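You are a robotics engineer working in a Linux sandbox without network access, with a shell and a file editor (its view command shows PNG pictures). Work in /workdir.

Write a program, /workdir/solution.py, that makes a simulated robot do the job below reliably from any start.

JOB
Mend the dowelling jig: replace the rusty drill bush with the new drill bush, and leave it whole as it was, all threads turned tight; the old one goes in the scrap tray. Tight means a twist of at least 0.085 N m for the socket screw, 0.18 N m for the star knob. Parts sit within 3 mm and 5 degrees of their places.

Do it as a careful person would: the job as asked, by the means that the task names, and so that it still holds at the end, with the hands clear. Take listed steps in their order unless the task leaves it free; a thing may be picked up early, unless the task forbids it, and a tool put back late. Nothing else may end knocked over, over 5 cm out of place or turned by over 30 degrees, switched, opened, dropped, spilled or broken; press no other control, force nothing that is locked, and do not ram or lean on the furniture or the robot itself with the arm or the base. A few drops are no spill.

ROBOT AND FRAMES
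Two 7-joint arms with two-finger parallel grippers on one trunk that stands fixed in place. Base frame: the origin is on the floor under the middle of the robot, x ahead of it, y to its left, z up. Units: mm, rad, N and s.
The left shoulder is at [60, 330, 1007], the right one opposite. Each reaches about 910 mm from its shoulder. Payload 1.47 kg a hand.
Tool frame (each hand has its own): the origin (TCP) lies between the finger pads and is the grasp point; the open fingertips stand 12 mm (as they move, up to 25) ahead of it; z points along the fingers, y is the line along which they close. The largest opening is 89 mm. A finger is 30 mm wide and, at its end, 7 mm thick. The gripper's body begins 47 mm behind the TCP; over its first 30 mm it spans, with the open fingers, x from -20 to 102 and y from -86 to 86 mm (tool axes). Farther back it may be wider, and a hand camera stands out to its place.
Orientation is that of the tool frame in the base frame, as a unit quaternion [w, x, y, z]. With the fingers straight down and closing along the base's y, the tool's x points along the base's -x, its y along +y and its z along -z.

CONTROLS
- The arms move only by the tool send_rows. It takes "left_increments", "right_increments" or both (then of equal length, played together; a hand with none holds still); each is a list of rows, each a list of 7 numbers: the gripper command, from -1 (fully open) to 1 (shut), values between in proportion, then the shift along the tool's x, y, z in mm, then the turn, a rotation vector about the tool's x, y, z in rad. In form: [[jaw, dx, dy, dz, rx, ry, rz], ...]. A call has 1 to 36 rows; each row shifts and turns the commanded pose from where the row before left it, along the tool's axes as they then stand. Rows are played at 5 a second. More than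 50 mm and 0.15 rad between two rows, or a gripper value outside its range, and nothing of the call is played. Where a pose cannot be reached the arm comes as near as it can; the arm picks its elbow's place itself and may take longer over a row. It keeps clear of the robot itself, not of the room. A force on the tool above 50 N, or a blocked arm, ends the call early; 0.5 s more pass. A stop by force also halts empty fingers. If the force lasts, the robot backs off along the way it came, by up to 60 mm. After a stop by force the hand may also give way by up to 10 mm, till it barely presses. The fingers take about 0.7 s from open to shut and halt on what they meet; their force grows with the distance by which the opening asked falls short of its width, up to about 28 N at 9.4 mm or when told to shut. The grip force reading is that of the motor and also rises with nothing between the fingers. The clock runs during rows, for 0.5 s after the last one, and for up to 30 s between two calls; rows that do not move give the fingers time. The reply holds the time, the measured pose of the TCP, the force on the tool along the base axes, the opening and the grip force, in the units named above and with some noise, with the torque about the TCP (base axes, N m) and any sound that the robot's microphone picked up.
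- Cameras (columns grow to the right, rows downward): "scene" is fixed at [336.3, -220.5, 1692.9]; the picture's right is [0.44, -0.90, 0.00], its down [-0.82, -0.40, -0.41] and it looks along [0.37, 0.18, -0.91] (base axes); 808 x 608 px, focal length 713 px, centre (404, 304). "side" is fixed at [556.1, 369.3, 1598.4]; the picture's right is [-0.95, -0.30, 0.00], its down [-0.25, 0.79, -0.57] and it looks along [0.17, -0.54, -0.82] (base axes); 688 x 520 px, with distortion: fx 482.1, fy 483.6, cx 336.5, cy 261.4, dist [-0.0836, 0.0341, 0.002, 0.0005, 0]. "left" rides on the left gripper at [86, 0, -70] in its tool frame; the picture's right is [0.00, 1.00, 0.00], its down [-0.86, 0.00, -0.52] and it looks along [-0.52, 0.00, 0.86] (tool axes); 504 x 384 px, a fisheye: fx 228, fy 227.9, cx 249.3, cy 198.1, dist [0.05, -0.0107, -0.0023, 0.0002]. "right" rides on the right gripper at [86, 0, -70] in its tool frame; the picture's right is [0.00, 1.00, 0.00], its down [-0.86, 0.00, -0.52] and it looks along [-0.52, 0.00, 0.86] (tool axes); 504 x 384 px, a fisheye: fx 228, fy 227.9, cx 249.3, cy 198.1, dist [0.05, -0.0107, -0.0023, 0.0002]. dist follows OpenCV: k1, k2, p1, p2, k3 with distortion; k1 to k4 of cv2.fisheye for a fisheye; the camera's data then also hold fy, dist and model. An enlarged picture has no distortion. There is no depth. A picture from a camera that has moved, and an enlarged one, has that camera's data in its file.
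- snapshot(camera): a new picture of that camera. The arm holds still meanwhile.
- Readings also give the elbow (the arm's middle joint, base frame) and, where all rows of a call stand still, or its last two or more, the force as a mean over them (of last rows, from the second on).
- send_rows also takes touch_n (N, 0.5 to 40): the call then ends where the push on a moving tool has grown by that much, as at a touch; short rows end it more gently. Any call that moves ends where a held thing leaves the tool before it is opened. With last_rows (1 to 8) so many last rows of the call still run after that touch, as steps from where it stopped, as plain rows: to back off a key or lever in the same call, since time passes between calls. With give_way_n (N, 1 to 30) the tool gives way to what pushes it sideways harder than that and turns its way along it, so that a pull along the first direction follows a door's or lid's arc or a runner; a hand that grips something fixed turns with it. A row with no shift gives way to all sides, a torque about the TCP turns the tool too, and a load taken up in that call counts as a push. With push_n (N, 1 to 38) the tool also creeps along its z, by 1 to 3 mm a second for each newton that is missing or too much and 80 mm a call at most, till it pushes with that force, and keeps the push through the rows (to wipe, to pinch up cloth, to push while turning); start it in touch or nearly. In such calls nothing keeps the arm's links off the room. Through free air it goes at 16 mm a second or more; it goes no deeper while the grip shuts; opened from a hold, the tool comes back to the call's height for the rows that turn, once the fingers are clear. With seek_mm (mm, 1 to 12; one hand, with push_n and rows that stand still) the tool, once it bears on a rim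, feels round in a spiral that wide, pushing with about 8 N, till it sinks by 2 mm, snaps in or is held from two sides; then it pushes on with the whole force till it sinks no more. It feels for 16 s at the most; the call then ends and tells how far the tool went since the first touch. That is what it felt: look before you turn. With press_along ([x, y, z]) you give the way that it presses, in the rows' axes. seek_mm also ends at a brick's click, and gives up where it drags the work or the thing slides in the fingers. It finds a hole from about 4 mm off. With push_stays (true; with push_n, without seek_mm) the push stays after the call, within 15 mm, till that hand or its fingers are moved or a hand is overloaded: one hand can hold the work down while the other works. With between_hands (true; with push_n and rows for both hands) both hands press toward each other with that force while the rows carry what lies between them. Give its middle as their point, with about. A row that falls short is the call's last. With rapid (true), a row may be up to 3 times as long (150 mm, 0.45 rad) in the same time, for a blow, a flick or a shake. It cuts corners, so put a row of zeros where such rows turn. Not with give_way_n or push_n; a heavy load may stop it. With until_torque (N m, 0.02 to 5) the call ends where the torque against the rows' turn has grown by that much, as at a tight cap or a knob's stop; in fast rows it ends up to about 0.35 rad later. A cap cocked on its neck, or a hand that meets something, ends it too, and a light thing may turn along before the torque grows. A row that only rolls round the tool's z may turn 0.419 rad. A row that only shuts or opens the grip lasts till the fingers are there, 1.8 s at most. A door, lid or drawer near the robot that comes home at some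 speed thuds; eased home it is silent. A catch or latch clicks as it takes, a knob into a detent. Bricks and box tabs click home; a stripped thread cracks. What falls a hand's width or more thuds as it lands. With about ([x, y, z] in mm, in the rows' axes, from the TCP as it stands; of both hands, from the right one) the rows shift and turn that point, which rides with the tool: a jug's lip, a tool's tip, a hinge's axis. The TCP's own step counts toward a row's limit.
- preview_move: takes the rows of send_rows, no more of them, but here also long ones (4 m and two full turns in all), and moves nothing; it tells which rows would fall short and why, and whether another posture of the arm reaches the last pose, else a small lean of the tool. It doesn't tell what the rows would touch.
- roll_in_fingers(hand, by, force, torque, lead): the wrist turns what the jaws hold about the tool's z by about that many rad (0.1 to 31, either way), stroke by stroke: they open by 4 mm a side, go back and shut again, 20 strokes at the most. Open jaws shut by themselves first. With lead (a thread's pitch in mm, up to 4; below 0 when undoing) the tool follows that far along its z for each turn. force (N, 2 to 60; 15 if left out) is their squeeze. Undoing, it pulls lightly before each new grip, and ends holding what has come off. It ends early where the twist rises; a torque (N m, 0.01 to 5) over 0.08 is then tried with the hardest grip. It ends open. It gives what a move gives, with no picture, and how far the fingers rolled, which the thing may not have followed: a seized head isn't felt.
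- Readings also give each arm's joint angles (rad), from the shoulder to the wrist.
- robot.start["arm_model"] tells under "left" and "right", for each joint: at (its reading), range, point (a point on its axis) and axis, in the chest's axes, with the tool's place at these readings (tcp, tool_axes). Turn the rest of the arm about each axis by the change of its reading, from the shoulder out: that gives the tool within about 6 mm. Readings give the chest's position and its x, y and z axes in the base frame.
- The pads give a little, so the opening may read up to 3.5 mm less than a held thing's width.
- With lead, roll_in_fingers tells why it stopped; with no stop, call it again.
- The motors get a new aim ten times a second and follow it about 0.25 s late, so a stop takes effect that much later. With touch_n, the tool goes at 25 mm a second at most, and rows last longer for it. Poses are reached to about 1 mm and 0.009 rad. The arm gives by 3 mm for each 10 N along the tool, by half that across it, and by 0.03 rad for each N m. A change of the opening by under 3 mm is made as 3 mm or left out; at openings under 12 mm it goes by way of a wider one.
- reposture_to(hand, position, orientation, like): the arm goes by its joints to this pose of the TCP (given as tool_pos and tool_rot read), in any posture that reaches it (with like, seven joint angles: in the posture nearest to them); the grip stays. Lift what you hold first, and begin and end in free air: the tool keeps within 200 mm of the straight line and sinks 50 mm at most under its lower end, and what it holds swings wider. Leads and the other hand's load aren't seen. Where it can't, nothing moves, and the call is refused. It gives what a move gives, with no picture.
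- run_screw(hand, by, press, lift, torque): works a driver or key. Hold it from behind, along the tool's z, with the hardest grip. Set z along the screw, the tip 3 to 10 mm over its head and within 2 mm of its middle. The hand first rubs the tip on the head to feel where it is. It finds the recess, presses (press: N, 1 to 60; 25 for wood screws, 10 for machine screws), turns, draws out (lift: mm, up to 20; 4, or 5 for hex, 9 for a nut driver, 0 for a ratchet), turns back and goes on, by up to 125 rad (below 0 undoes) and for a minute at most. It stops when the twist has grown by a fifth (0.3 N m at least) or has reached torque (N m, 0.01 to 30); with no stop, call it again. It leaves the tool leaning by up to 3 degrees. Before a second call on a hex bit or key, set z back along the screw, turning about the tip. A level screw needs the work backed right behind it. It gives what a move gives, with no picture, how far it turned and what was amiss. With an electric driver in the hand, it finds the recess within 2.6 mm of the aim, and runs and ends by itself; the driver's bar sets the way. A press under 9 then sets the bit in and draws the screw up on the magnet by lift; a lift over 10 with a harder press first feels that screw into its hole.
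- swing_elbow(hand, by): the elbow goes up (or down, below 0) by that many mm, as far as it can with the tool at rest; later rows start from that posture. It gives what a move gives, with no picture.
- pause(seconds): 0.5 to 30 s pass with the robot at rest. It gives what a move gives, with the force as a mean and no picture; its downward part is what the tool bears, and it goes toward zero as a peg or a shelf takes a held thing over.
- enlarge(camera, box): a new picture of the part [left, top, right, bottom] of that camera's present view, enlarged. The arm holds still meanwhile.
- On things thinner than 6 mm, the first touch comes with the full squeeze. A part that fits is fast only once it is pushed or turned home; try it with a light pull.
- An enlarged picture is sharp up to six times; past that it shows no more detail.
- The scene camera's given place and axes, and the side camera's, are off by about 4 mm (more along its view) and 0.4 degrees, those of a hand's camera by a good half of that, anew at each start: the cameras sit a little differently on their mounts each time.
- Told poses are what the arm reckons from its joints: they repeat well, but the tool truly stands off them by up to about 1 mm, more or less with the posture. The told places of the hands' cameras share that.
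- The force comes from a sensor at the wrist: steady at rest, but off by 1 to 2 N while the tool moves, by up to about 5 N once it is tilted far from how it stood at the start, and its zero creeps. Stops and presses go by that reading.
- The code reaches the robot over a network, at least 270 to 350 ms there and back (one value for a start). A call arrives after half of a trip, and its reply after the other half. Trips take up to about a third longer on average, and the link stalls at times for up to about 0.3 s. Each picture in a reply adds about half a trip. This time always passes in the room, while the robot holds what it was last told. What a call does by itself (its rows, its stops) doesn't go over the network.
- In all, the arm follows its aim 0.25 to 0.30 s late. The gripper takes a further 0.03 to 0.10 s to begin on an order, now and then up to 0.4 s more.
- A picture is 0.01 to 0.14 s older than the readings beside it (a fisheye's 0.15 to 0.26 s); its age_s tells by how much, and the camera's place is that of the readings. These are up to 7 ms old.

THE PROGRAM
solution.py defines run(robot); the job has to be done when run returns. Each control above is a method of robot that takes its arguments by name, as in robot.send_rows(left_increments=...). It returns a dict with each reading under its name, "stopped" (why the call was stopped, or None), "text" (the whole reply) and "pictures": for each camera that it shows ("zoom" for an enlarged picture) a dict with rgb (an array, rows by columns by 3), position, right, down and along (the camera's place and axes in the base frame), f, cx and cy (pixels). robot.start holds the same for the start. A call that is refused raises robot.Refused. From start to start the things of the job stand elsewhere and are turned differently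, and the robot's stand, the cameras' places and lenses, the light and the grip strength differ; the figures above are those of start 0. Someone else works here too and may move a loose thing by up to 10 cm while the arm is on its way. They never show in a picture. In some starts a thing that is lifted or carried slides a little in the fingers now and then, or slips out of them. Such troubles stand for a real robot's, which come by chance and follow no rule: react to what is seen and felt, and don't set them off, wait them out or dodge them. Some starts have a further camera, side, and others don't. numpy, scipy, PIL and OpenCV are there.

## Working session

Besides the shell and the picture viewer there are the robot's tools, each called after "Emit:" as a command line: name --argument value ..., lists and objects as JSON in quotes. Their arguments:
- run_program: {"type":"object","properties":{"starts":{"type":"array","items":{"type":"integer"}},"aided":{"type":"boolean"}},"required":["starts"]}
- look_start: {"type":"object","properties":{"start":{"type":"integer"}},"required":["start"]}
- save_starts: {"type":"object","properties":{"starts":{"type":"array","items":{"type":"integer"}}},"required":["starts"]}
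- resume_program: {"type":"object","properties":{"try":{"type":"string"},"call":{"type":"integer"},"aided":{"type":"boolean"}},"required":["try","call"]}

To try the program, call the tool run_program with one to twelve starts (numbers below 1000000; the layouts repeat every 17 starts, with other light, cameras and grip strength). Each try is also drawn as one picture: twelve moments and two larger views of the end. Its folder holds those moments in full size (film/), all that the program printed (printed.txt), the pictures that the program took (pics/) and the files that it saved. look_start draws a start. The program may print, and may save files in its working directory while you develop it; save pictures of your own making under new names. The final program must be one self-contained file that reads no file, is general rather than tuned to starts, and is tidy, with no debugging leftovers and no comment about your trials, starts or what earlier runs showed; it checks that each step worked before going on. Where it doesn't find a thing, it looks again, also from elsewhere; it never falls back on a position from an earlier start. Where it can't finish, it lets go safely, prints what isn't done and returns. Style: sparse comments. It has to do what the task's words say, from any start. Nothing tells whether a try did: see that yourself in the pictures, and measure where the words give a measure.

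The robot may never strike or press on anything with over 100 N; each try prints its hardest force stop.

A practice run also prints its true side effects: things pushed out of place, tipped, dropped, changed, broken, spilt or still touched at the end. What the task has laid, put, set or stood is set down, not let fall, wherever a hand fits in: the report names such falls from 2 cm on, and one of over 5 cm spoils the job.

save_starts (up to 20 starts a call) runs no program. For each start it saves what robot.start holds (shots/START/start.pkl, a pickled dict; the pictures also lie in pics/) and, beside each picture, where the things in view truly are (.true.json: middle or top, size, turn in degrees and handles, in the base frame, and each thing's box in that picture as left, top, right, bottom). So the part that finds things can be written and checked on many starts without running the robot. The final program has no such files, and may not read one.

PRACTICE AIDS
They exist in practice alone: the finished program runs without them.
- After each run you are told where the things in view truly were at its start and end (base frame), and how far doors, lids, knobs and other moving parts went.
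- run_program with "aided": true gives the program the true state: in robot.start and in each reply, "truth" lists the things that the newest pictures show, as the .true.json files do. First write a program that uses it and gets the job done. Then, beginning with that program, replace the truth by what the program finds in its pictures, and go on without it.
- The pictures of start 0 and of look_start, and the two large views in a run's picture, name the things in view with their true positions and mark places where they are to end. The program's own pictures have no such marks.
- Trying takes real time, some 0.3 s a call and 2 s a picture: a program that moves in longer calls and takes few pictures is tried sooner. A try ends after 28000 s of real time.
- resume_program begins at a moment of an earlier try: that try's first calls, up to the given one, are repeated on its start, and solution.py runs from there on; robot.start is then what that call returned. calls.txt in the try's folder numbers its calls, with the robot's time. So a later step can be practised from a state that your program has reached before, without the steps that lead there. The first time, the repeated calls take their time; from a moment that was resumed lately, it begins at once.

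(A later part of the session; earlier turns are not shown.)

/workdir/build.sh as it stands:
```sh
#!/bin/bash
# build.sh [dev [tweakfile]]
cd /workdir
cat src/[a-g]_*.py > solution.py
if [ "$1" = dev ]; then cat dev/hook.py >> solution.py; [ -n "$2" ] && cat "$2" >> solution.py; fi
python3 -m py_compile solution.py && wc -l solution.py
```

Emit:
resume_program --try "036_start112" --call 546

```text
start 112: the program ran to its end; ended at 1472 s after 109 calls; force stops 0; side effects: none; picture: runs/037_start112/film.png
truly, at the start (base frame, mm): dowelling jig body middle [648.0, -256.0, 782.0], turned -57.0 degrees; drill bush middle [622.0, -235.0, 779.0], turned -57.0 degrees; drill bush middle [728.0, 188.0, 760.0], turned 95.0 degrees; drill bush middle [658.0, -289.0, 779.0], turned -57.0 degrees; keeper plate middle [648.0, -256.0, 792.0], turned -57.0 degrees; stop bar middle [663.0, -247.0, 801.0], turned -57.0 degrees; socket screw middle [609.0, -214.0, 786.0], turned -57.0 degrees; socket screw middle [671.0, -309.0, 786.0], turned -57.0 degrees; star knob middle [662.0, -247.0, 820.0], turned -57.0 degrees; rusty drill bush middle [640.0, -262.0, 779.0], turned -57.0 degrees; scrap tray top [790.0, -400.0, 753.0], turned -90.0 degrees; tee handle hex key middle [633.0, -399.0, 810.0], turned -90.0 degrees
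truly, at the end (base frame, mm): dowelling jig body middle [666.0, -238.0, 782.0], turned -35.0 degrees; drill bush middle [634.0, -228.0, 779.0], turned -36.0 degrees; drill bush middle [661.0, -247.0, 779.0], turned 93.0 degrees; drill bush middle [686.0, -265.0, 779.0], turned -35.0 degrees; keeper plate middle [666.0, -239.0, 792.0], turned -36.0 degrees; stop bar middle [677.0, -225.0, 801.0], turned -36.0 degrees; socket screw middle [614.0, -214.0, 786.0], turned 32.0 degrees; socket screw middle [707.0, -280.0, 786.0], turned 27.0 degrees; star knob middle [676.0, -225.0, 820.0], turned -29.0 degrees; rusty drill bush middle [792.0, -399.0, 773.0], turned 75.0 degrees; scrap tray top [791.0, -400.0, 753.0], turned -90.0 degrees; tee handle hex key middle [636.0, -401.0, 810.0], turned -90.0 degrees; scrap tray middle [791.0, -400.0, 760.0], turned -90.0 degrees; jig repair job board middle [706.0, -150.0, 767.0], turned -90.0 degrees; care kit job board middle [705.0, -205.0, 540.0], turned -90.0 degrees; buffing cloth middle [728.0, -709.0, 759.0], its own corners [[616.0, -733.0, 741.0], [723.0, -730.0, 741.0], [851.0, -631.0, 741.0], [709.0, -764.0, 762.0]], 20% lying open
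#655 The jig is mended.
```

```bash
cd /workdir && grep -E "BACK|FORTH| ON |!!|>>>" runs/037_start112/log.txt | awk '{printf "%s %s %s | ", substr($1,1,1),$2,$3} END{print ""}' | fold -w 200
```

```text
> back second | B 1.882 -0.017 | B 1.856 -0.016 | B 1.832 -0.017 | B 1.806 -0.027 | B 1.777 -0.037 | B 1.757 -0.046 | B 1.733 -0.026 | B 1.705 -0.056 | B 1.683 -0.097 | B 1.659 -0.097 | B 1.633 -0.107
 | B 1.607 -0.087 | B 1.58 -0.077 | B 1.556 -0.097 | > back first | B 1.261 -0.038 | B 1.235 -0.029 | B 1.211 -0.028 | B 1.186 -0.038 | B 1.162 -0.037 | B 1.137 -0.037 | B 1.117 -0.046 | B 1.096 -0.20
7 | B 1.07 -0.307 | B 1.046 -0.299 | B 1.023 -0.297 | B 0.996 -0.288 | B 0.969 -0.287 | B 0.945 -0.278 | > key  | > The jig | 
```

```bash
cd /workdir && rm -rf src_036 && cp -r src src_036 && ./build.sh && grep -c "hook\|pickle\|open(" solution.py
```

```text
2303 solution.py
0
```

Emit:
run_program --starts '[2001,2002,2003,2004,2005,2006,2007,2008,2009,2010,2011,2012]'

```text
start 2001: the program ran to its end; ended at 1567 s after 661 calls; force stops 0; side effects: none; picture: runs/038_start2001/film.png
truly, at the start (base frame, mm): dowelling jig body middle [671.0, 27.0, 782.0], turned -63.0 degrees; drill bush middle [648.0, 52.0, 779.0], turned -63.0 degrees; drill bush middle [758.0, 246.0, 760.0], turned 16.0 degrees; drill bush middle [677.0, -6.0, 779.0], turned -63.0 degrees; keeper plate middle [671.0, 28.0, 792.0], turned -63.0 degrees; stop bar middle [687.0, 35.0, 801.0], turned -63.0 degrees; socket screw middle [637.0, 74.0, 786.0], turned -63.0 degrees; socket screw middle [688.0, -28.0, 786.0], turned -63.0 degrees; star knob middle [687.0, 35.0, 820.0], turned -63.0 degrees; rusty drill bush middle [662.0, 23.0, 779.0], turned -63.0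 degrees; scrap tray top [790.0, -350.0, 753.0], turned -90.0 degrees; tee handle hex key middle [633.0, -349.0, 810.0], turned -90.0 degrees; jig repair job board middle [705.0, -100.0, 767.0], turned -90.0 degrees
truly, at the end (base frame, mm): dowelling jig body middle [668.0, 20.0, 782.0], turned -64.0 degrees; drill bush middle [646.0, 44.0, 779.0], turned -63.0 degrees; drill bush middle [659.0, 16.0, 779.0], turned -14.0 degrees; drill bush middle [673.0, -13.0, 779.0], turned -64.0 degrees; keeper plate middle [668.0, 20.0, 792.0], turned -64.0 degrees; stop bar middle [684.0, 27.0, 801.0], turned -65.0 degrees; socket screw middle [634.0, 67.0, 786.0], turned -33.0 degrees; socket screw middle [684.0, -36.0, 786.0], turned 81.0 degrees; star knob middle [684.0, 27.0, 820.0], turned -12.0 degrees; rusty drill bush middle [790.0, -349.0, 773.0], turned -31.0 degrees; scrap tray top [790.0, -349.0, 753.0], turned -90.0 degrees; tee handle hex key middle [636.0, -349.0, 810.0], turned -90.0 degrees; buffing cloth middle [728.0, -659.0, 759.0], its own corners [[616.0, -683.0, 741.0], [723.0, -680.0, 741.0], [851.0, -581.0, 741.0], [709.0, -714.0, 762.0]], 20% lying open; scrap tray middle [790.0, -349.0, 760.0], turned -90.0 degrees
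look over the bench
measure the jig
measure the left of the board
find the new bush
feel the height of the jig
fetch the new bush
take the knob off
take the stop bar off
undo the screws
take the keeper plate off
tell the rusty bush
scrap the rusty bush
fit the new bush
  the new bush left the fingers
fit the keeper plate
run the screws down
level the plate
turn the first screw home
turn the second screw home
tighten the first screw
tighten the second screw
put the key back
fit the stop bar
fit and tighten the knob
slide the jig back
see that the rusty bush is in the tray
take the hands away
The jig is mended.

start 2002: the program ran to its end; ended at 1366 s after 572 calls; force stops 0; side effects: none; picture: runs/038_start2002/film.png
truly, at the start (base frame, mm): dowelling jig body middle [689.0, -113.0, 782.0], turned -95.0 degrees; drill bush middle [682.0, -80.0, 779.0], turned -95.0 degrees; drill bush middle [791.0, 289.0, 760.0], turned -161.0 degrees; drill bush middle [677.0, -144.0, 779.0], turned -95.0 degrees; keeper plate middle [689.0, -113.0, 792.0], turned -95.0 degrees; stop bar middle [706.0, -115.0, 801.0], turned -95.0 degrees; socket screw middle [684.0, -56.0, 786.0], turned -95.0 degrees; socket screw middle [675.0, -169.0, 786.0], turned -95.0 degrees; star knob middle [706.0, -115.0, 820.0], turned -95.0 degrees; rusty drill bush middle [679.0, -112.0, 779.0], turned -95.0 degrees; scrap tray top [790.0, -300.0, 753.0], turned -90.0 degrees; tee handle hex key middle [633.0, -299.0, 810.0], turned -90.0 degrees; jig repair job board middle [705.0, -50.0, 767.0], turned -90.0 degrees
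truly, at the end (base frame, mm): dowelling jig body middle [685.0, -97.0, 782.0], turned -86.0 degrees; drill bush middle [673.0, -67.0, 779.0], turned -86.0 degrees; drill bush middle [675.0, -98.0, 779.0], turned 168.0 degrees; drill bush middle [677.0, -130.0, 779.0], turned -87.0 degrees; keeper plate middle [685.0, -98.0, 792.0], turned -86.0 degrees; stop bar middle [702.0, -97.0, 801.0], turned -86.0 degrees; socket screw middle [671.0, -41.0, 786.0], turned 22.0 degrees; socket screw middle [679.0, -155.0, 786.0], turned 5.0 degrees; star knob middle [702.0, -96.0, 820.0], turned -23.0 degrees; rusty drill bush middle [791.0, -300.0, 773.0], turned -149.0 degrees; scrap tray top [791.0, -299.0, 753.0], turned -90.0 degrees; buffing cloth middle [728.0, -609.0, 759.0], its own corners [[616.0, -633.0, 741.0], [723.0, -630.0, 741.0], [851.0, -531.0, 741.0], [709.0, -664.0, 762.0]], 20% lying open; tee handle hex key middle [636.0, -299.0, 810.0], turned -90.0 degrees; scrap tray middle [791.0, -299.0, 760.0], turned -90.0 degrees
look over the bench
measure the jig
measure the left of the board
find the new bush
feel the height of the jig
fetch the new bush
take the knob off
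take the stop bar off
undo the screws
take the keeper plate off
tell the rusty bush
scrap the rusty bush
fit the new bush
fit the keeper plate
run the screws down
level the plate
turn the first screw home
turn the second screw home
tighten the first screw
tighten the second screw
put the key back
fit the stop bar
fit and tighten the knob
slide the jig back
see that the rusty bush is in the tray
take the hands away
The jig is mended.

start 2003: the program ran to its end; ended at 1444 s after 598 calls; force stops 0; side effects: none; picture: runs/038_start2003/film.png
truly, at the start (base frame, mm): dowelling jig body middle [701.0, -91.0, 782.0], turned -134.0 degrees; drill bush middle [716.0, -61.0, 779.0], turned -134.0 degrees; drill bush middle [713.0, 149.0, 769.0], turned -61.0 degrees; drill bush middle [672.0, -107.0, 779.0], turned -134.0 degrees; keeper plate middle [701.0, -91.0, 792.0], turned -134.0 degrees; stop bar middle [713.0, -103.0, 801.0], turned -134.0 degrees; socket screw middle [733.0, -43.0, 786.0], turned -134.0 degrees; socket screw middle [654.0, -125.0, 786.0], turned -134.0 degrees; star knob middle [713.0, -103.0, 820.0], turned -134.0 degrees; rusty drill bush middle [694.0, -84.0, 779.0], turned -134.0 degrees; scrap tray top [790.0, -350.0, 753.0], turned -90.0 degrees; tee handle hex key middle [633.0, -349.0, 810.0], turned -90.0 degrees; jig repair job board middle [705.0, -100.0, 767.0], turned -90.0 degrees; scrap tray middle [790.0, -350.0, 760.0], turned -90.0 degrees
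truly, at the end (base frame, mm): dowelling jig body middle [698.0, -92.0, 782.0], turned -133.0 degrees; drill bush middle [713.0, -62.0, 779.0], turned -129.0 degrees; drill bush middle [691.0, -85.0, 779.0], turned -135.0 degrees; drill bush middle [670.0, -108.0, 779.0], turned -135.0 degrees; keeper plate middle [699.0, -92.0, 792.0], turned -133.0 degrees; stop bar middle [711.0, -103.0, 801.0], turned -133.0 degrees; socket screw middle [730.0, -44.0, 786.0], turned -74.0 degrees; socket screw middle [652.0, -127.0, 786.0], turned -41.0 degrees; star knob middle [711.0, -104.0, 820.0], turned -87.0 degrees; rusty drill bush middle [790.0, -350.0, 773.0], turned 105.0 degrees; scrap tray top [790.0, -350.0, 753.0], turned -90.0 degrees; tee handle hex key middle [636.0, -350.0, 810.0], turned -91.0 degrees; buffing cloth middle [728.0, -659.0, 759.0], its own corners [[616.0, -683.0, 741.0], [723.0, -680.0, 741.0], [851.0, -581.0, 741.0], [709.0, -714.0, 762.0]], 20% lying open; scrap tray middle [790.0, -350.0, 760.0], turned -90.0 degrees
look over the bench
measure the jig
measure the left of the board
find the new bush
feel the height of the jig
fetch the new bush
take the knob off
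take the stop bar off
undo the screws
take the keeper plate off
tell the rusty bush
scrap the rusty bush
fit the new bush
fit the keeper plate
run the screws down
level the plate
turn the first screw home
turn the second screw home
tighten the first screw
tighten the second screw
put the key back
fit the stop bar
fit and tighten the knob
slide the jig back
see that the rusty bush is in the tray
take the hands away
The jig is mended.

start 2004: the program ran to its end; ended at 1369 s after 571 calls; force stops 0; side effects: none; picture: runs/038_start2004/film.png
truly, at the start (base frame, mm): dowelling jig body middle [634.0, -135.0, 782.0], turned -68.0 degrees; drill bush middle [613.0, -109.0, 779.0], turned -68.0 degrees; drill bush middle [755.0, 170.0, 769.0], turned -105.0 degrees; drill bush middle [636.0, -168.0, 779.0], turned -68.0 degrees; keeper plate middle [634.0, -135.0, 792.0], turned -68.0 degrees; stop bar middle [650.0, -129.0, 801.0], turned -68.0 degrees; socket screw middle [603.0, -86.0, 786.0], turned -68.0 degrees; socket screw middle [646.0, -192.0, 786.0], turned -68.0 degrees; star knob middle [650.0, -129.0, 820.0], turned -68.0 degrees; rusty drill bush middle [624.0, -139.0, 779.0], turned -68.0 degrees; scrap tray top [790.0, -350.0, 753.0], turned -90.0 degrees; tee handle hex key middle [633.0, -349.0, 810.0], turned -90.0 degrees; jig repair job board middle [705.0, -100.0, 767.0], turned -90.0 degrees
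truly, at the end (base frame, mm): dowelling jig body middle [632.0, -134.0, 782.0], turned -70.0 degrees; drill bush middle [612.0, -107.0, 779.0], turned -70.0 degrees; drill bush middle [623.0, -137.0, 779.0], turned -143.0 degrees; drill bush middle [633.0, -167.0, 779.0], turned -71.0 degrees; keeper plate middle [632.0, -133.0, 792.0], turned -70.0 degrees; stop bar middle [648.0, -127.0, 801.0], turned -70.0 degrees; socket screw middle [603.0, -83.0, 786.0], turned -33.0 degrees; socket screw middle [642.0, -191.0, 786.0], turned 82.0 degrees; star knob middle [648.0, -128.0, 820.0], turned -21.0 degrees; rusty drill bush middle [790.0, -349.0, 773.0], turned 60.0 degrees; scrap tray top [790.0, -349.0, 753.0], turned -90.0 degrees; tee handle hex key middle [634.0, -350.0, 810.0], turned -90.0 degrees; buffing cloth middle [728.0, -659.0, 759.0], its own corners [[616.0, -683.0, 741.0], [723.0, -680.0, 741.0], [851.0, -581.0, 741.0], [709.0, -714.0, 762.0]], 20% lying open; scrap tray middle [790.0, -349.0, 760.0], turned -90.0 degrees
look over the bench
measure the jig
measure the left of the board
find the new bush
feel the height of the jig
fetch the new bush
take the knob off
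take the stop bar off
undo the screws
take the keeper plate off
tell the rusty bush
scrap the rusty bush
fit the new bush
fit the keeper plate
run the screws down
level the plate
turn the first screw home
turn the second screw home
tighten the first screw
tighten the second screw
put the key back
fit the stop bar
fit and tighten the knob
slide the jig back
see that the rusty bush is in the tray
take the hands away
The jig is mended.

start 2005: the program ran to its end; ended at 1325 s after 571 calls; force stops 0; side effects: none; picture: runs/038_start2005/film.png
truly, at the start (base frame, mm): dowelling jig body middle [648.0, -202.0, 782.0], turned -91.0 degrees; drill bush middle [639.0, -170.0, 779.0], turned -91.0 degrees; drill bush middle [778.0, 136.0, 760.0], turned -104.0 degrees; drill bush middle [637.0, -234.0, 779.0], turned -91.0 degrees; keeper plate middle [648.0, -202.0, 792.0], turned -91.0 degrees; stop bar middle [665.0, -202.0, 801.0], turned -91.0 degrees; socket screw middle [639.0, -145.0, 786.0], turned -91.0 degrees; socket screw middle [636.0, -259.0, 786.0], turned -91.0 degrees; star knob middle [665.0, -202.0, 820.0], turned -91.0 degrees; rusty drill bush middle [638.0, -202.0, 779.0], turned -91.0 degrees; scrap tray top [790.0, -450.0, 753.0], turned -90.0 degrees; tee handle hex key middle [633.0, -449.0, 810.0], turned -90.0 degrees; scrap tray middle [790.0, -450.0, 760.0], turned -90.0 degrees; jig repair job board middle [705.0, -200.0, 767.0], turned -90.0 degrees
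truly, at the end (base frame, mm): dowelling jig body middle [649.0, -205.0, 782.0], turned -94.0 degrees; drill bush middle [641.0, -173.0, 779.0], turned -94.0 degrees; drill bush middle [639.0, -204.0, 779.0], turned -138.0 degrees; drill bush middle [637.0, -236.0, 779.0], turned -94.0 degrees; keeper plate middle [649.0, -205.0, 792.0], turned -94.0 degrees; stop bar middle [666.0, -206.0, 801.0], turned -94.0 degrees; socket screw middle [643.0, -148.0, 786.0], turned -28.0 degrees; socket screw middle [635.0, -261.0, 786.0], turned 52.0 degrees; star knob middle [666.0, -206.0, 820.0], turned -99.0 degrees; rusty drill bush middle [777.0, -450.0, 773.0], turned 29.0 degrees; scrap tray top [791.0, -449.0, 753.0], turned -90.0 degrees; tee handle hex key middle [634.0, -449.0, 810.0], turned -90.0 degrees; scrap tray middle [791.0, -449.0, 760.0], turned -90.0 degrees; buffing cloth middle [728.0, -759.0, 759.0], its own corners [[616.0, -783.0, 741.0], [723.0, -780.0, 741.0], [851.0, -681.0, 741.0], [709.0, -814.0, 762.0]], 20% lying open; jig repair job board middle [706.0, -199.0, 767.0], turned -90.0 degrees
look over the bench
measure the jig
measure the left of the board
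find the new bush
feel the height of the jig
fetch the new bush
take the knob off
take the stop bar off
undo the screws
take the keeper plate off
tell the rusty bush
scrap the rusty bush
fit the new bush
fit the keeper plate
run the screws down
level the plate
turn the first screw home
turn the second screw home
tighten the first screw
tighten the second screw
put the key back
fit the stop bar
fit and tighten the knob
slide the jig back
see that the rusty bush is in the tray
take the hands away
The jig is mended.

start 2006: the program ran to its end; ended at 1453 s after 569 calls; force stops 0; side effects: none; picture: runs/038_start2006/film.png
truly, at the start (base frame, mm): dowelling jig body middle [637.0, -106.0, 782.0], turned -43.0 degrees; drill bush middle [607.0, -91.0, 779.0], turned -43.0 degrees; drill bush middle [662.0, 167.0, 769.0], turned -64.0 degrees; drill bush middle [654.0, -135.0, 779.0], turned -43.0 degrees; keeper plate middle [637.0, -106.0, 792.0], turned -43.0 degrees; stop bar middle [649.0, -93.0, 801.0], turned -43.0 degrees; socket screw middle [589.0, -74.0, 786.0], turned -43.0 degrees; socket screw middle [672.0, -152.0, 786.0], turned -43.0 degrees; star knob middle [649.0, -93.0, 820.0], turned -43.0 degrees; rusty drill bush middle [630.0, -113.0, 779.0], turned -43.0 degrees; scrap tray top [790.0, -350.0, 753.0], turned -90.0 degrees; tee handle hex key middle [633.0, -349.0, 810.0], turned -90.0 degrees
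truly, at the end (base frame, mm): dowelling jig body middle [637.0, -101.0, 782.0], turned -44.0 degrees; drill bush middle [607.0, -86.0, 779.0], turned -45.0 degrees; drill bush middle [630.0, -108.0, 779.0], turned -86.0 degrees; drill bush middle [653.0, -130.0, 779.0], turned -43.0 degrees; keeper plate middle [637.0, -101.0, 792.0], turned -44.0 degrees; stop bar middle [649.0, -88.0, 801.0], turned -44.0 degrees; socket screw middle [589.0, -68.0, 786.0], turned 65.0 degrees; socket screw middle [671.0, -148.0, 786.0], turned 123.0 degrees; star knob middle [649.0, -89.0, 820.0], turned -14.0 degrees; rusty drill bush middle [790.0, -350.0, 773.0], turned 75.0 degrees; scrap tray top [790.0, -350.0, 753.0], turned -90.0 degrees; tee handle hex key middle [634.0, -351.0, 810.0], turned -90.0 degrees; buffing cloth middle [728.0, -659.0, 759.0], its own corners [[616.0, -683.0, 741.0], [723.0, -680.0, 741.0], [851.0, -581.0, 741.0], [709.0, -714.0, 762.0]], 20% lying open; scrap tray middle [790.0, -350.0, 760.0], turned -90.0 degrees
look over the bench
measure the jig
measure the left of the board
find the new bush
feel the height of the jig
fetch the new bush
take the knob off
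take the stop bar off
undo the screws
take the keeper plate off
tell the rusty bush
scrap the rusty bush
fit the new bush
fit the keeper plate
run the screws down
level the plate
turn the first screw home
turn the second screw home
tighten the first screw
tighten the second screw
put the key back
fit the stop bar
  the stop bar is not where it was
fit and tighten the knob
slide the jig back
see that the rusty bush is in the tray
take the hands away
The jig is mended.

start 2007: the program ran to its end; ended at 1352 s after 562 calls; force stops 0; side effects: none; picture: runs/038_start2007/film.png
truly, at the start (base frame, mm): dowelling jig body middle [619.0, -166.0, 782.0], turned -105.0 degrees; drill bush middle [618.0, -133.0, 779.0], turned -105.0 degrees; drill bush middle [832.0, 131.0, 769.0], turned 174.0 degrees; drill bush middle [601.0, -194.0, 779.0], turned -105.0 degrees; keeper plate middle [619.0, -166.0, 792.0], turned -105.0 degrees; stop bar middle [636.0, -171.0, 801.0], turned -105.0 degrees; socket screw middle [625.0, -109.0, 786.0], turned -105.0 degrees; socket screw middle [594.0, -218.0, 786.0], turned -105.0 degrees; star knob middle [636.0, -171.0, 820.0], turned -105.0 degrees; rusty drill bush middle [610.0, -163.0, 779.0], turned -105.0 degrees; scrap tray top [790.0, -350.0, 753.0], turned -90.0 degrees; tee handle hex key middle [633.0, -349.0, 810.0], turned -90.0 degrees
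truly, at the end (base frame, mm): dowelling jig body middle [620.0, -167.0, 782.0], turned -106.0 degrees; drill bush middle [619.0, -134.0, 779.0], turned -108.0 degrees; drill bush middle [610.0, -164.0, 779.0], turned 119.0 degrees; drill bush middle [601.0, -195.0, 779.0], turned -106.0 degrees; keeper plate middle [620.0, -167.0, 792.0], turned -106.0 degrees; stop bar middle [636.0, -172.0, 801.0], turned -106.0 degrees; socket screw middle [626.0, -110.0, 786.0], turned -82.0 degrees; socket screw middle [594.0, -219.0, 786.0], turned 57.0 degrees; star knob middle [636.0, -172.0, 820.0], turned -73.0 degrees; rusty drill bush middle [790.0, -350.0, 773.0], turned 105.0 degrees; scrap tray top [791.0, -350.0, 753.0], turned -90.0 degrees; tee handle hex key middle [635.0, -350.0, 810.0], turned -90.0 degrees; buffing cloth middle [728.0, -659.0, 759.0], its own corners [[616.0, -683.0, 741.0], [723.0, -680.0, 741.0], [851.0, -581.0, 741.0], [709.0, -714.0, 762.0]], 20% lying open; scrap tray middle [791.0, -350.0, 760.0], turned -90.0 degrees
look over the bench
measure the jig
measure the left of the board
find the new bush
feel the height of the jig
fetch the new bush
take the knob off
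take the stop bar off
undo the screws
take the keeper plate off
tell the rusty bush
scrap the rusty bush
fit the new bush
fit the keeper plate
run the screws down
level the plate
turn the first screw home
turn the second screw home
tighten the first screw
tighten the second screw
put the key back
fit the stop bar
fit and tighten the knob
slide the jig back
see that the rusty bush is in the tray
take the hands away
The jig is mended.

start 2008: the program ran to its end; ended at 1452 s after 585 calls; force stops 0; side effects: none; picture: runs/038_start2008/film.png
truly, at the start (base frame, mm): dowelling jig body middle [704.0, -205.0, 782.0], turned -40.0 degrees; drill bush middle [673.0, -192.0, 779.0], turned -40.0 degrees; drill bush middle [840.0, 148.0, 749.0], turned 22.0 degrees; drill bush middle [722.0, -233.0, 779.0], turned -40.0 degrees; keeper plate middle [704.0, -205.0, 792.0], turned -40.0 degrees; stop bar middle [715.0, -192.0, 801.0], turned -40.0 degrees; socket screw middle [654.0, -176.0, 786.0], turned -40.0 degrees; socket screw middle [741.0, -249.0, 786.0], turned -40.0 degrees; star knob middle [715.0, -192.0, 820.0], turned -40.0 degrees; rusty drill bush middle [698.0, -213.0, 779.0], turned -40.0 degrees; scrap tray top [790.0, -450.0, 753.0], turned -90.0 degrees; tee handle hex key middle [633.0, -449.0, 810.0], turned -90.0 degrees
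truly, at the end (base frame, mm): dowelling jig body middle [703.0, -202.0, 782.0], turned -43.0 degrees; drill bush middle [673.0, -187.0, 779.0], turned -40.0 degrees; drill bush middle [696.0, -209.0, 779.0], turned -91.0 degrees; drill bush middle [719.0, -231.0, 779.0], turned -41.0 degrees; keeper plate middle [703.0, -202.0, 792.0], turned -43.0 degrees; stop bar middle [715.0, -190.0, 801.0], turned -43.0 degrees; socket screw middle [654.0, -170.0, 786.0], turned -53.0 degrees; socket screw middle [738.0, -248.0, 786.0], turned 40.0 degrees; star knob middle [715.0, -189.0, 820.0], turned -21.0 degrees; rusty drill bush middle [791.0, -449.0, 773.0], turned 60.0 degrees; scrap tray top [791.0, -450.0, 753.0], turned -90.0 degrees; tee handle hex key middle [634.0, -448.0, 810.0], turned -90.0 degrees; scrap tray middle [791.0, -450.0, 760.0], turned -90.0 degrees; buffing cloth middle [728.0, -759.0, 759.0], its own corners [[616.0, -783.0, 741.0], [723.0, -780.0, 741.0], [851.0, -681.0, 741.0], [709.0, -814.0, 762.0]], 20% lying open; jig repair job board middle [706.0, -200.0, 767.0], turned -90.0 degrees
look over the bench
measure the jig
measure the left of the board
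find the new bush
feel the height of the jig
fetch the new bush
take the knob off
take the stop bar off
undo the screws
take the keeper plate off
tell the rusty bush
scrap the rusty bush
fit the new bush
fit the keeper plate
run the screws down
level the plate
turn the first screw home
turn the second screw home
tighten the first screw
tighten the second screw
put the key back
fit the stop bar
fit and tighten the knob
slide the jig back
see that the rusty bush is in the tray
take the hands away
The jig is mended.

start 2009: the program ran to its end; ended at 1283 s after 571 calls; force stops 0; side effects: none; picture: runs/038_start2009/film.png
truly, at the start (base frame, mm): dowelling jig body middle [656.0, -158.0, 782.0], turned -147.0 degrees; drill bush middle [678.0, -132.0, 779.0], turned -147.0 degrees; drill bush middle [743.0, 171.0, 769.0], turned -42.0 degrees; drill bush middle [624.0, -167.0, 779.0], turned -147.0 degrees; keeper plate middle [656.0, -158.0, 792.0], turned -147.0 degrees; stop bar middle [665.0, -172.0, 801.0], turned -147.0 degrees; socket screw middle [699.0, -119.0, 786.0], turned -147.0 degrees; socket screw middle [603.0, -180.0, 786.0], turned -147.0 degrees; star knob middle [665.0, -172.0, 820.0], turned -147.0 degrees; rusty drill bush middle [651.0, -149.0, 779.0], turned -147.0 degrees; scrap tray top [790.0, -350.0, 753.0], turned -90.0 degrees; tee handle hex key middle [633.0, -349.0, 810.0], turned -90.0 degrees; jig repair job board middle [705.0, -100.0, 767.0], turned -90.0 degrees
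truly, at the end (base frame, mm): dowelling jig body middle [655.0, -158.0, 782.0], turned -149.0 degrees; drill bush middle [677.0, -133.0, 779.0], turned -150.0 degrees; drill bush middle [650.0, -149.0, 779.0], turned -126.0 degrees; drill bush middle [622.0, -166.0, 779.0], turned -152.0 degrees; keeper plate middle [655.0, -158.0, 792.0], turned -150.0 degrees; stop bar middle [663.0, -172.0, 801.0], turned -149.0 degrees; socket screw middle [699.0, -121.0, 786.0], turned -101.0 degrees; socket screw middle [600.0, -179.0, 786.0], turned -57.0 degrees; star knob middle [663.0, -173.0, 820.0], turned -139.0 degrees; rusty drill bush middle [791.0, -350.0, 773.0], turned 104.0 degrees; scrap tray top [791.0, -349.0, 753.0], turned -90.0 degrees; tee handle hex key middle [634.0, -348.0, 810.0], turned -90.0 degrees; buffing cloth middle [728.0, -659.0, 759.0], its own corners [[616.0, -683.0, 741.0], [723.0, -680.0, 741.0], [851.0, -581.0, 741.0], [709.0, -714.0, 762.0]], 20% lying open; scrap tray middle [791.0, -349.0, 760.0], turned -90.0 degrees
look over the bench
measure the jig
measure the left of the board
find the new bush
feel the height of the jig
fetch the new bush
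take the knob off
take the stop bar off
undo the screws
take the keeper plate off
tell the rusty bush
scrap the rusty bush
fit the new bush
fit the keeper plate
run the screws down
level the plate
turn the first screw home
turn the second screw home
tighten the first screw
tighten the second screw
put the key back
fit the stop bar
fit and tighten the knob
slide the jig back
see that the rusty bush is in the tray
take the hands away
The jig is mended.

start 2010: the program ran to its end; ended at 1749 s after 677 calls; force stops 0; side effects: none; picture: runs/038_start2010/film.png
truly, at the start (base frame, mm): dowelling jig body middle [663.0, -128.0, 782.0], turned -135.0 degrees; drill bush middle [679.0, -98.0, 779.0], turned -135.0 degrees; drill bush middle [782.0, 184.0, 760.0], turned -19.0 degrees; drill bush middle [634.0, -143.0, 779.0], turned -135.0 degrees; keeper plate middle [664.0, -128.0, 792.0], turned -135.0 degrees; stop bar middle [675.0, -140.0, 801.0], turned -135.0 degrees; socket screw middle [697.0, -81.0, 786.0], turned -135.0 degrees; socket screw middle [616.0, -161.0, 786.0], turned -135.0 degrees; star knob middle [675.0, -140.0, 820.0], turned -135.0 degrees; rusty drill bush middle [656.0, -121.0, 779.0], turned -135.0 degrees; scrap tray top [790.0, -400.0, 753.0], turned -90.0 degrees; tee handle hex key middle [633.0, -399.0, 810.0], turned -90.0 degrees
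truly, at the end (base frame, mm): dowelling jig body middle [664.0, -129.0, 782.0], turned -138.0 degrees; drill bush middle [681.0, -100.0, 779.0], turned -137.0 degrees; drill bush middle [657.0, -122.0, 779.0], turned -91.0 degrees; drill bush middle [634.0, -143.0, 779.0], turned -138.0 degrees; keeper plate middle [664.0, -129.0, 792.0], turned -137.0 degrees; stop bar middle [676.0, -142.0, 801.0], turned -137.0 degrees; socket screw middle [699.0, -83.0, 786.0], turned -69.0 degrees; socket screw middle [615.0, -160.0, 786.0], turned -54.0 degrees; star knob middle [675.0, -142.0, 820.0], turned 110.0 degrees; rusty drill bush middle [791.0, -399.0, 773.0], turned 104.0 degrees; scrap tray top [791.0, -400.0, 753.0], turned -90.0 degrees; tee handle hex key middle [637.0, -400.0, 810.0], turned -90.0 degrees; buffing cloth middle [728.0, -709.0, 759.0], its own corners [[616.0, -733.0, 741.0], [723.0, -730.0, 741.0], [851.0, -631.0, 741.0], [709.0, -764.0, 762.0]], 20% lying open; scrap tray middle [791.0, -400.0, 760.0], turned -90.0 degrees
look over the bench
measure the jig
measure the left of the board
find the new bush
feel the height of the jig
fetch the new bush
take the knob off
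take the stop bar off
undo the screws
take the keeper plate off
tell the rusty bush
scrap the rusty bush
fit the new bush
fit the keeper plate
  the keeper plate left the fingers
run the screws down
level the plate
turn the first screw home
turn the second screw home
tighten the first screw
  the hex key left the fingers
tighten the second screw
put the key back
fit the stop bar
fit and tighten the knob
  the star knob is not where it was
slide the jig back
see that the rusty bush is in the tray
take the hands away
The jig is mended.

start 2011: the program ran to its end; ended at 1402 s after 595 calls; force stops 0; side effects: none; picture: runs/038_start2011/film.png
truly, at the start (base frame, mm): dowelling jig body middle [723.0, -186.0, 782.0], turned -93.0 degrees; drill bush middle [715.0, -153.0, 779.0], turned -93.0 degrees; drill bush middle [797.0, 78.0, 769.0], turned -74.0 degrees; drill bush middle [712.0, -217.0, 779.0], turned -93.0 degrees; keeper plate middle [724.0, -186.0, 792.0], turned -93.0 degrees; stop bar middle [741.0, -187.0, 801.0], turned -93.0 degrees; socket screw middle [717.0, -128.0, 786.0], turned -93.0 degrees; socket screw middle [710.0, -242.0, 786.0], turned -93.0 degrees; star knob middle [740.0, -187.0, 820.0], turned -93.0 degrees; rusty drill bush middle [713.0, -185.0, 779.0], turned -93.0 degrees; scrap tray top [840.0, -450.0, 753.0], turned -90.0 degrees; tee handle hex key middle [683.0, -449.0, 810.0], turned -90.0 degrees
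truly, at the end (base frame, mm): dowelling jig body middle [703.0, -188.0, 782.0], turned -95.0 degrees; drill bush middle [696.0, -155.0, 779.0], turned -95.0 degrees; drill bush middle [693.0, -187.0, 779.0], turned -110.0 degrees; drill bush middle [691.0, -219.0, 779.0], turned -96.0 degrees; keeper plate middle [703.0, -188.0, 792.0], turned -94.0 degrees; stop bar middle [720.0, -190.0, 801.0], turned -94.0 degrees; socket screw middle [698.0, -130.0, 786.0], turned -52.0 degrees; socket screw middle [689.0, -244.0, 786.0], turned -116.0 degrees; star knob middle [720.0, -189.0, 820.0], turned -92.0 degrees; rusty drill bush middle [840.0, -450.0, 773.0], turned -162.0 degrees; scrap tray top [840.0, -450.0, 753.0], turned -90.0 degrees; tee handle hex key middle [684.0, -451.0, 810.0], turned -90.0 degrees; scrap tray middle [840.0, -450.0, 760.0], turned -90.0 degrees; buffing cloth middle [778.0, -759.0, 759.0], its own corners [[666.0, -783.0, 741.0], [773.0, -780.0, 741.0], [901.0, -681.0, 741.0], [759.0, -814.0, 762.0]], 20% lying open; jig repair job board middle [755.0, -200.0, 767.0], turned -90.0 degrees
look over the bench
measure the jig
measure the left of the board
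find the new bush
feel the height of the jig
fetch the new bush
take the knob off
take the stop bar off
undo the screws
take the keeper plate off
tell the rusty bush
scrap the rusty bush
fit the new bush
fit the keeper plate
run the screws down
level the plate
turn the first screw home
turn the second screw home
tighten the first screw
tighten the second screw
put the key back
fit the stop bar
fit and tighten the knob
slide the jig back
see that the rusty bush is in the tray
take the hands away
The jig is mended.

start 2012: the program ran to its end; ended at 1403 s after 559 calls; force stops 0; side effects: none; picture: runs/038_start2012/film.png
truly, at the start (base frame, mm): dowelling jig body middle [634.0, -168.0, 782.0], turned -124.0 degrees; drill bush middle [643.0, -136.0, 779.0], turned -124.0 degrees; drill bush middle [826.0, 93.0, 769.0], turned 37.0 degrees; drill bush middle [607.0, -189.0, 779.0], turned -124.0 degrees; keeper plate middle [634.0, -168.0, 792.0], turned -124.0 degrees; stop bar middle [648.0, -177.0, 801.0], turned -124.0 degrees; socket screw middle [657.0, -115.0, 786.0], turned -124.0 degrees; socket screw middle [593.0, -209.0, 786.0], turned -124.0 degrees; star knob middle [648.0, -177.0, 820.0], turned -124.0 degrees; rusty drill bush middle [625.0, -162.0, 779.0], turned -124.0 degrees; scrap tray top [790.0, -450.0, 753.0], turned -90.0 degrees; tee handle hex key middle [633.0, -449.0, 810.0], turned -90.0 degrees
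truly, at the end (base frame, mm): dowelling jig body middle [630.0, -170.0, 782.0], turned -128.0 degrees; drill bush middle [641.0, -139.0, 779.0], turned -128.0 degrees; drill bush middle [622.0, -164.0, 779.0], turned -16.0 degrees; drill bush middle [602.0, -189.0, 779.0], turned -128.0 degrees; keeper plate middle [630.0, -170.0, 792.0], turned -128.0 degrees; stop bar middle [644.0, -181.0, 801.0], turned -128.0 degrees; socket screw middle [657.0, -119.0, 786.0], turned -65.0 degrees; socket screw middle [587.0, -209.0, 786.0], turned -13.0 degrees; star knob middle [643.0, -181.0, 820.0], turned -80.0 degrees; rusty drill bush middle [790.0, -449.0, 773.0], turned -164.0 degrees; scrap tray top [790.0, -450.0, 753.0], turned -90.0 degrees; tee handle hex key middle [635.0, -450.0, 810.0], turned -90.0 degrees; scrap tray middle [790.0, -450.0, 760.0], turned -90.0 degrees; buffing cloth middle [728.0, -759.0, 759.0], its own corners [[616.0, -783.0, 741.0], [723.0, -780.0, 741.0], [851.0, -681.0, 741.0], [709.0, -814.0, 762.0]], 20% lying open; jig repair job board middle [706.0, -200.0, 767.0], turned -90.0 degrees
look over the bench
measure the jig
measure the left of the board
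find the new bush
feel the height of the jig
fetch the new bush
take the knob off
take the stop bar off
undo the screws
take the keeper plate off
tell the rusty bush
scrap the rusty bush
fit the new bush
fit the keeper plate
  the keeper plate left the fingers
run the screws down
level the plate
turn the first screw home
turn the second screw home
tighten the first screw
tighten the second screw
put the key back
fit the stop bar
fit and tighten the knob
slide the jig back
see that the rusty bush is in the tray
take the hands away
The jig is mended.
```

View /workdir/runs/038_start2010/film.png

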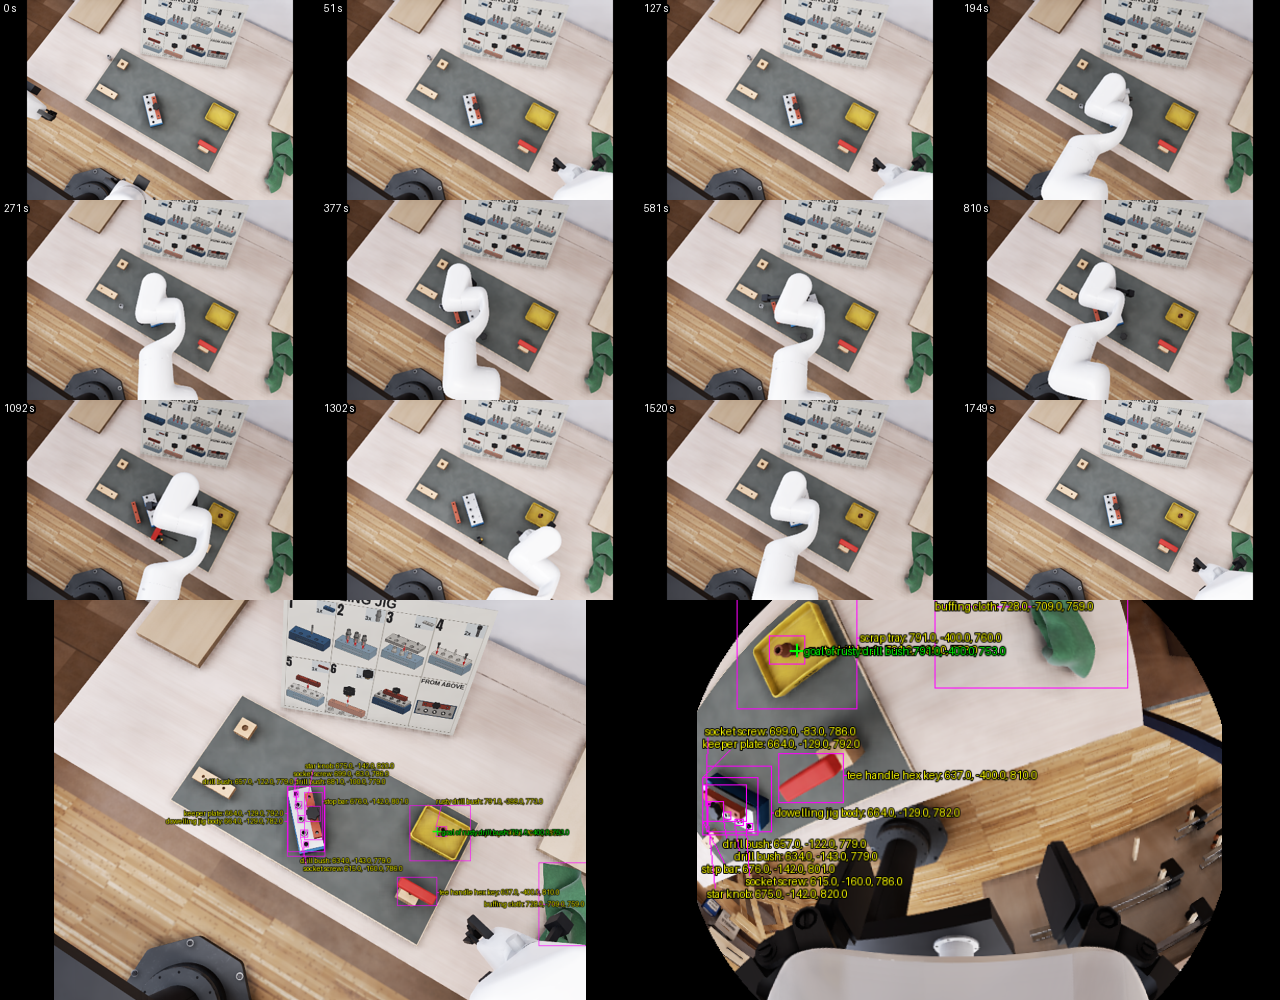

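```bash
cd /workdir; cp solution.py final_038.py; ls runs/038_start2010 runs/038_start2010/film; grep -n -i -E "crack|thud|sound" runs/038_start20*/calls.txt | head
```

```text
runs/038_start2010:
calls.txt
film
film.png
pics
printed.txt
solution.py

runs/038_start2010/film:
00_0s.png
01_51s.png
02_127s.png
03_194s.png
04_271s.png
05_377s.png
06_581s.png
07_810s.png
08_1092s.png
09_1302s.png
10_1520s.png
11_1749s.png
```

```bash
cd /workdir && ./build.sh dev
```

```text
2446 solution.py
```

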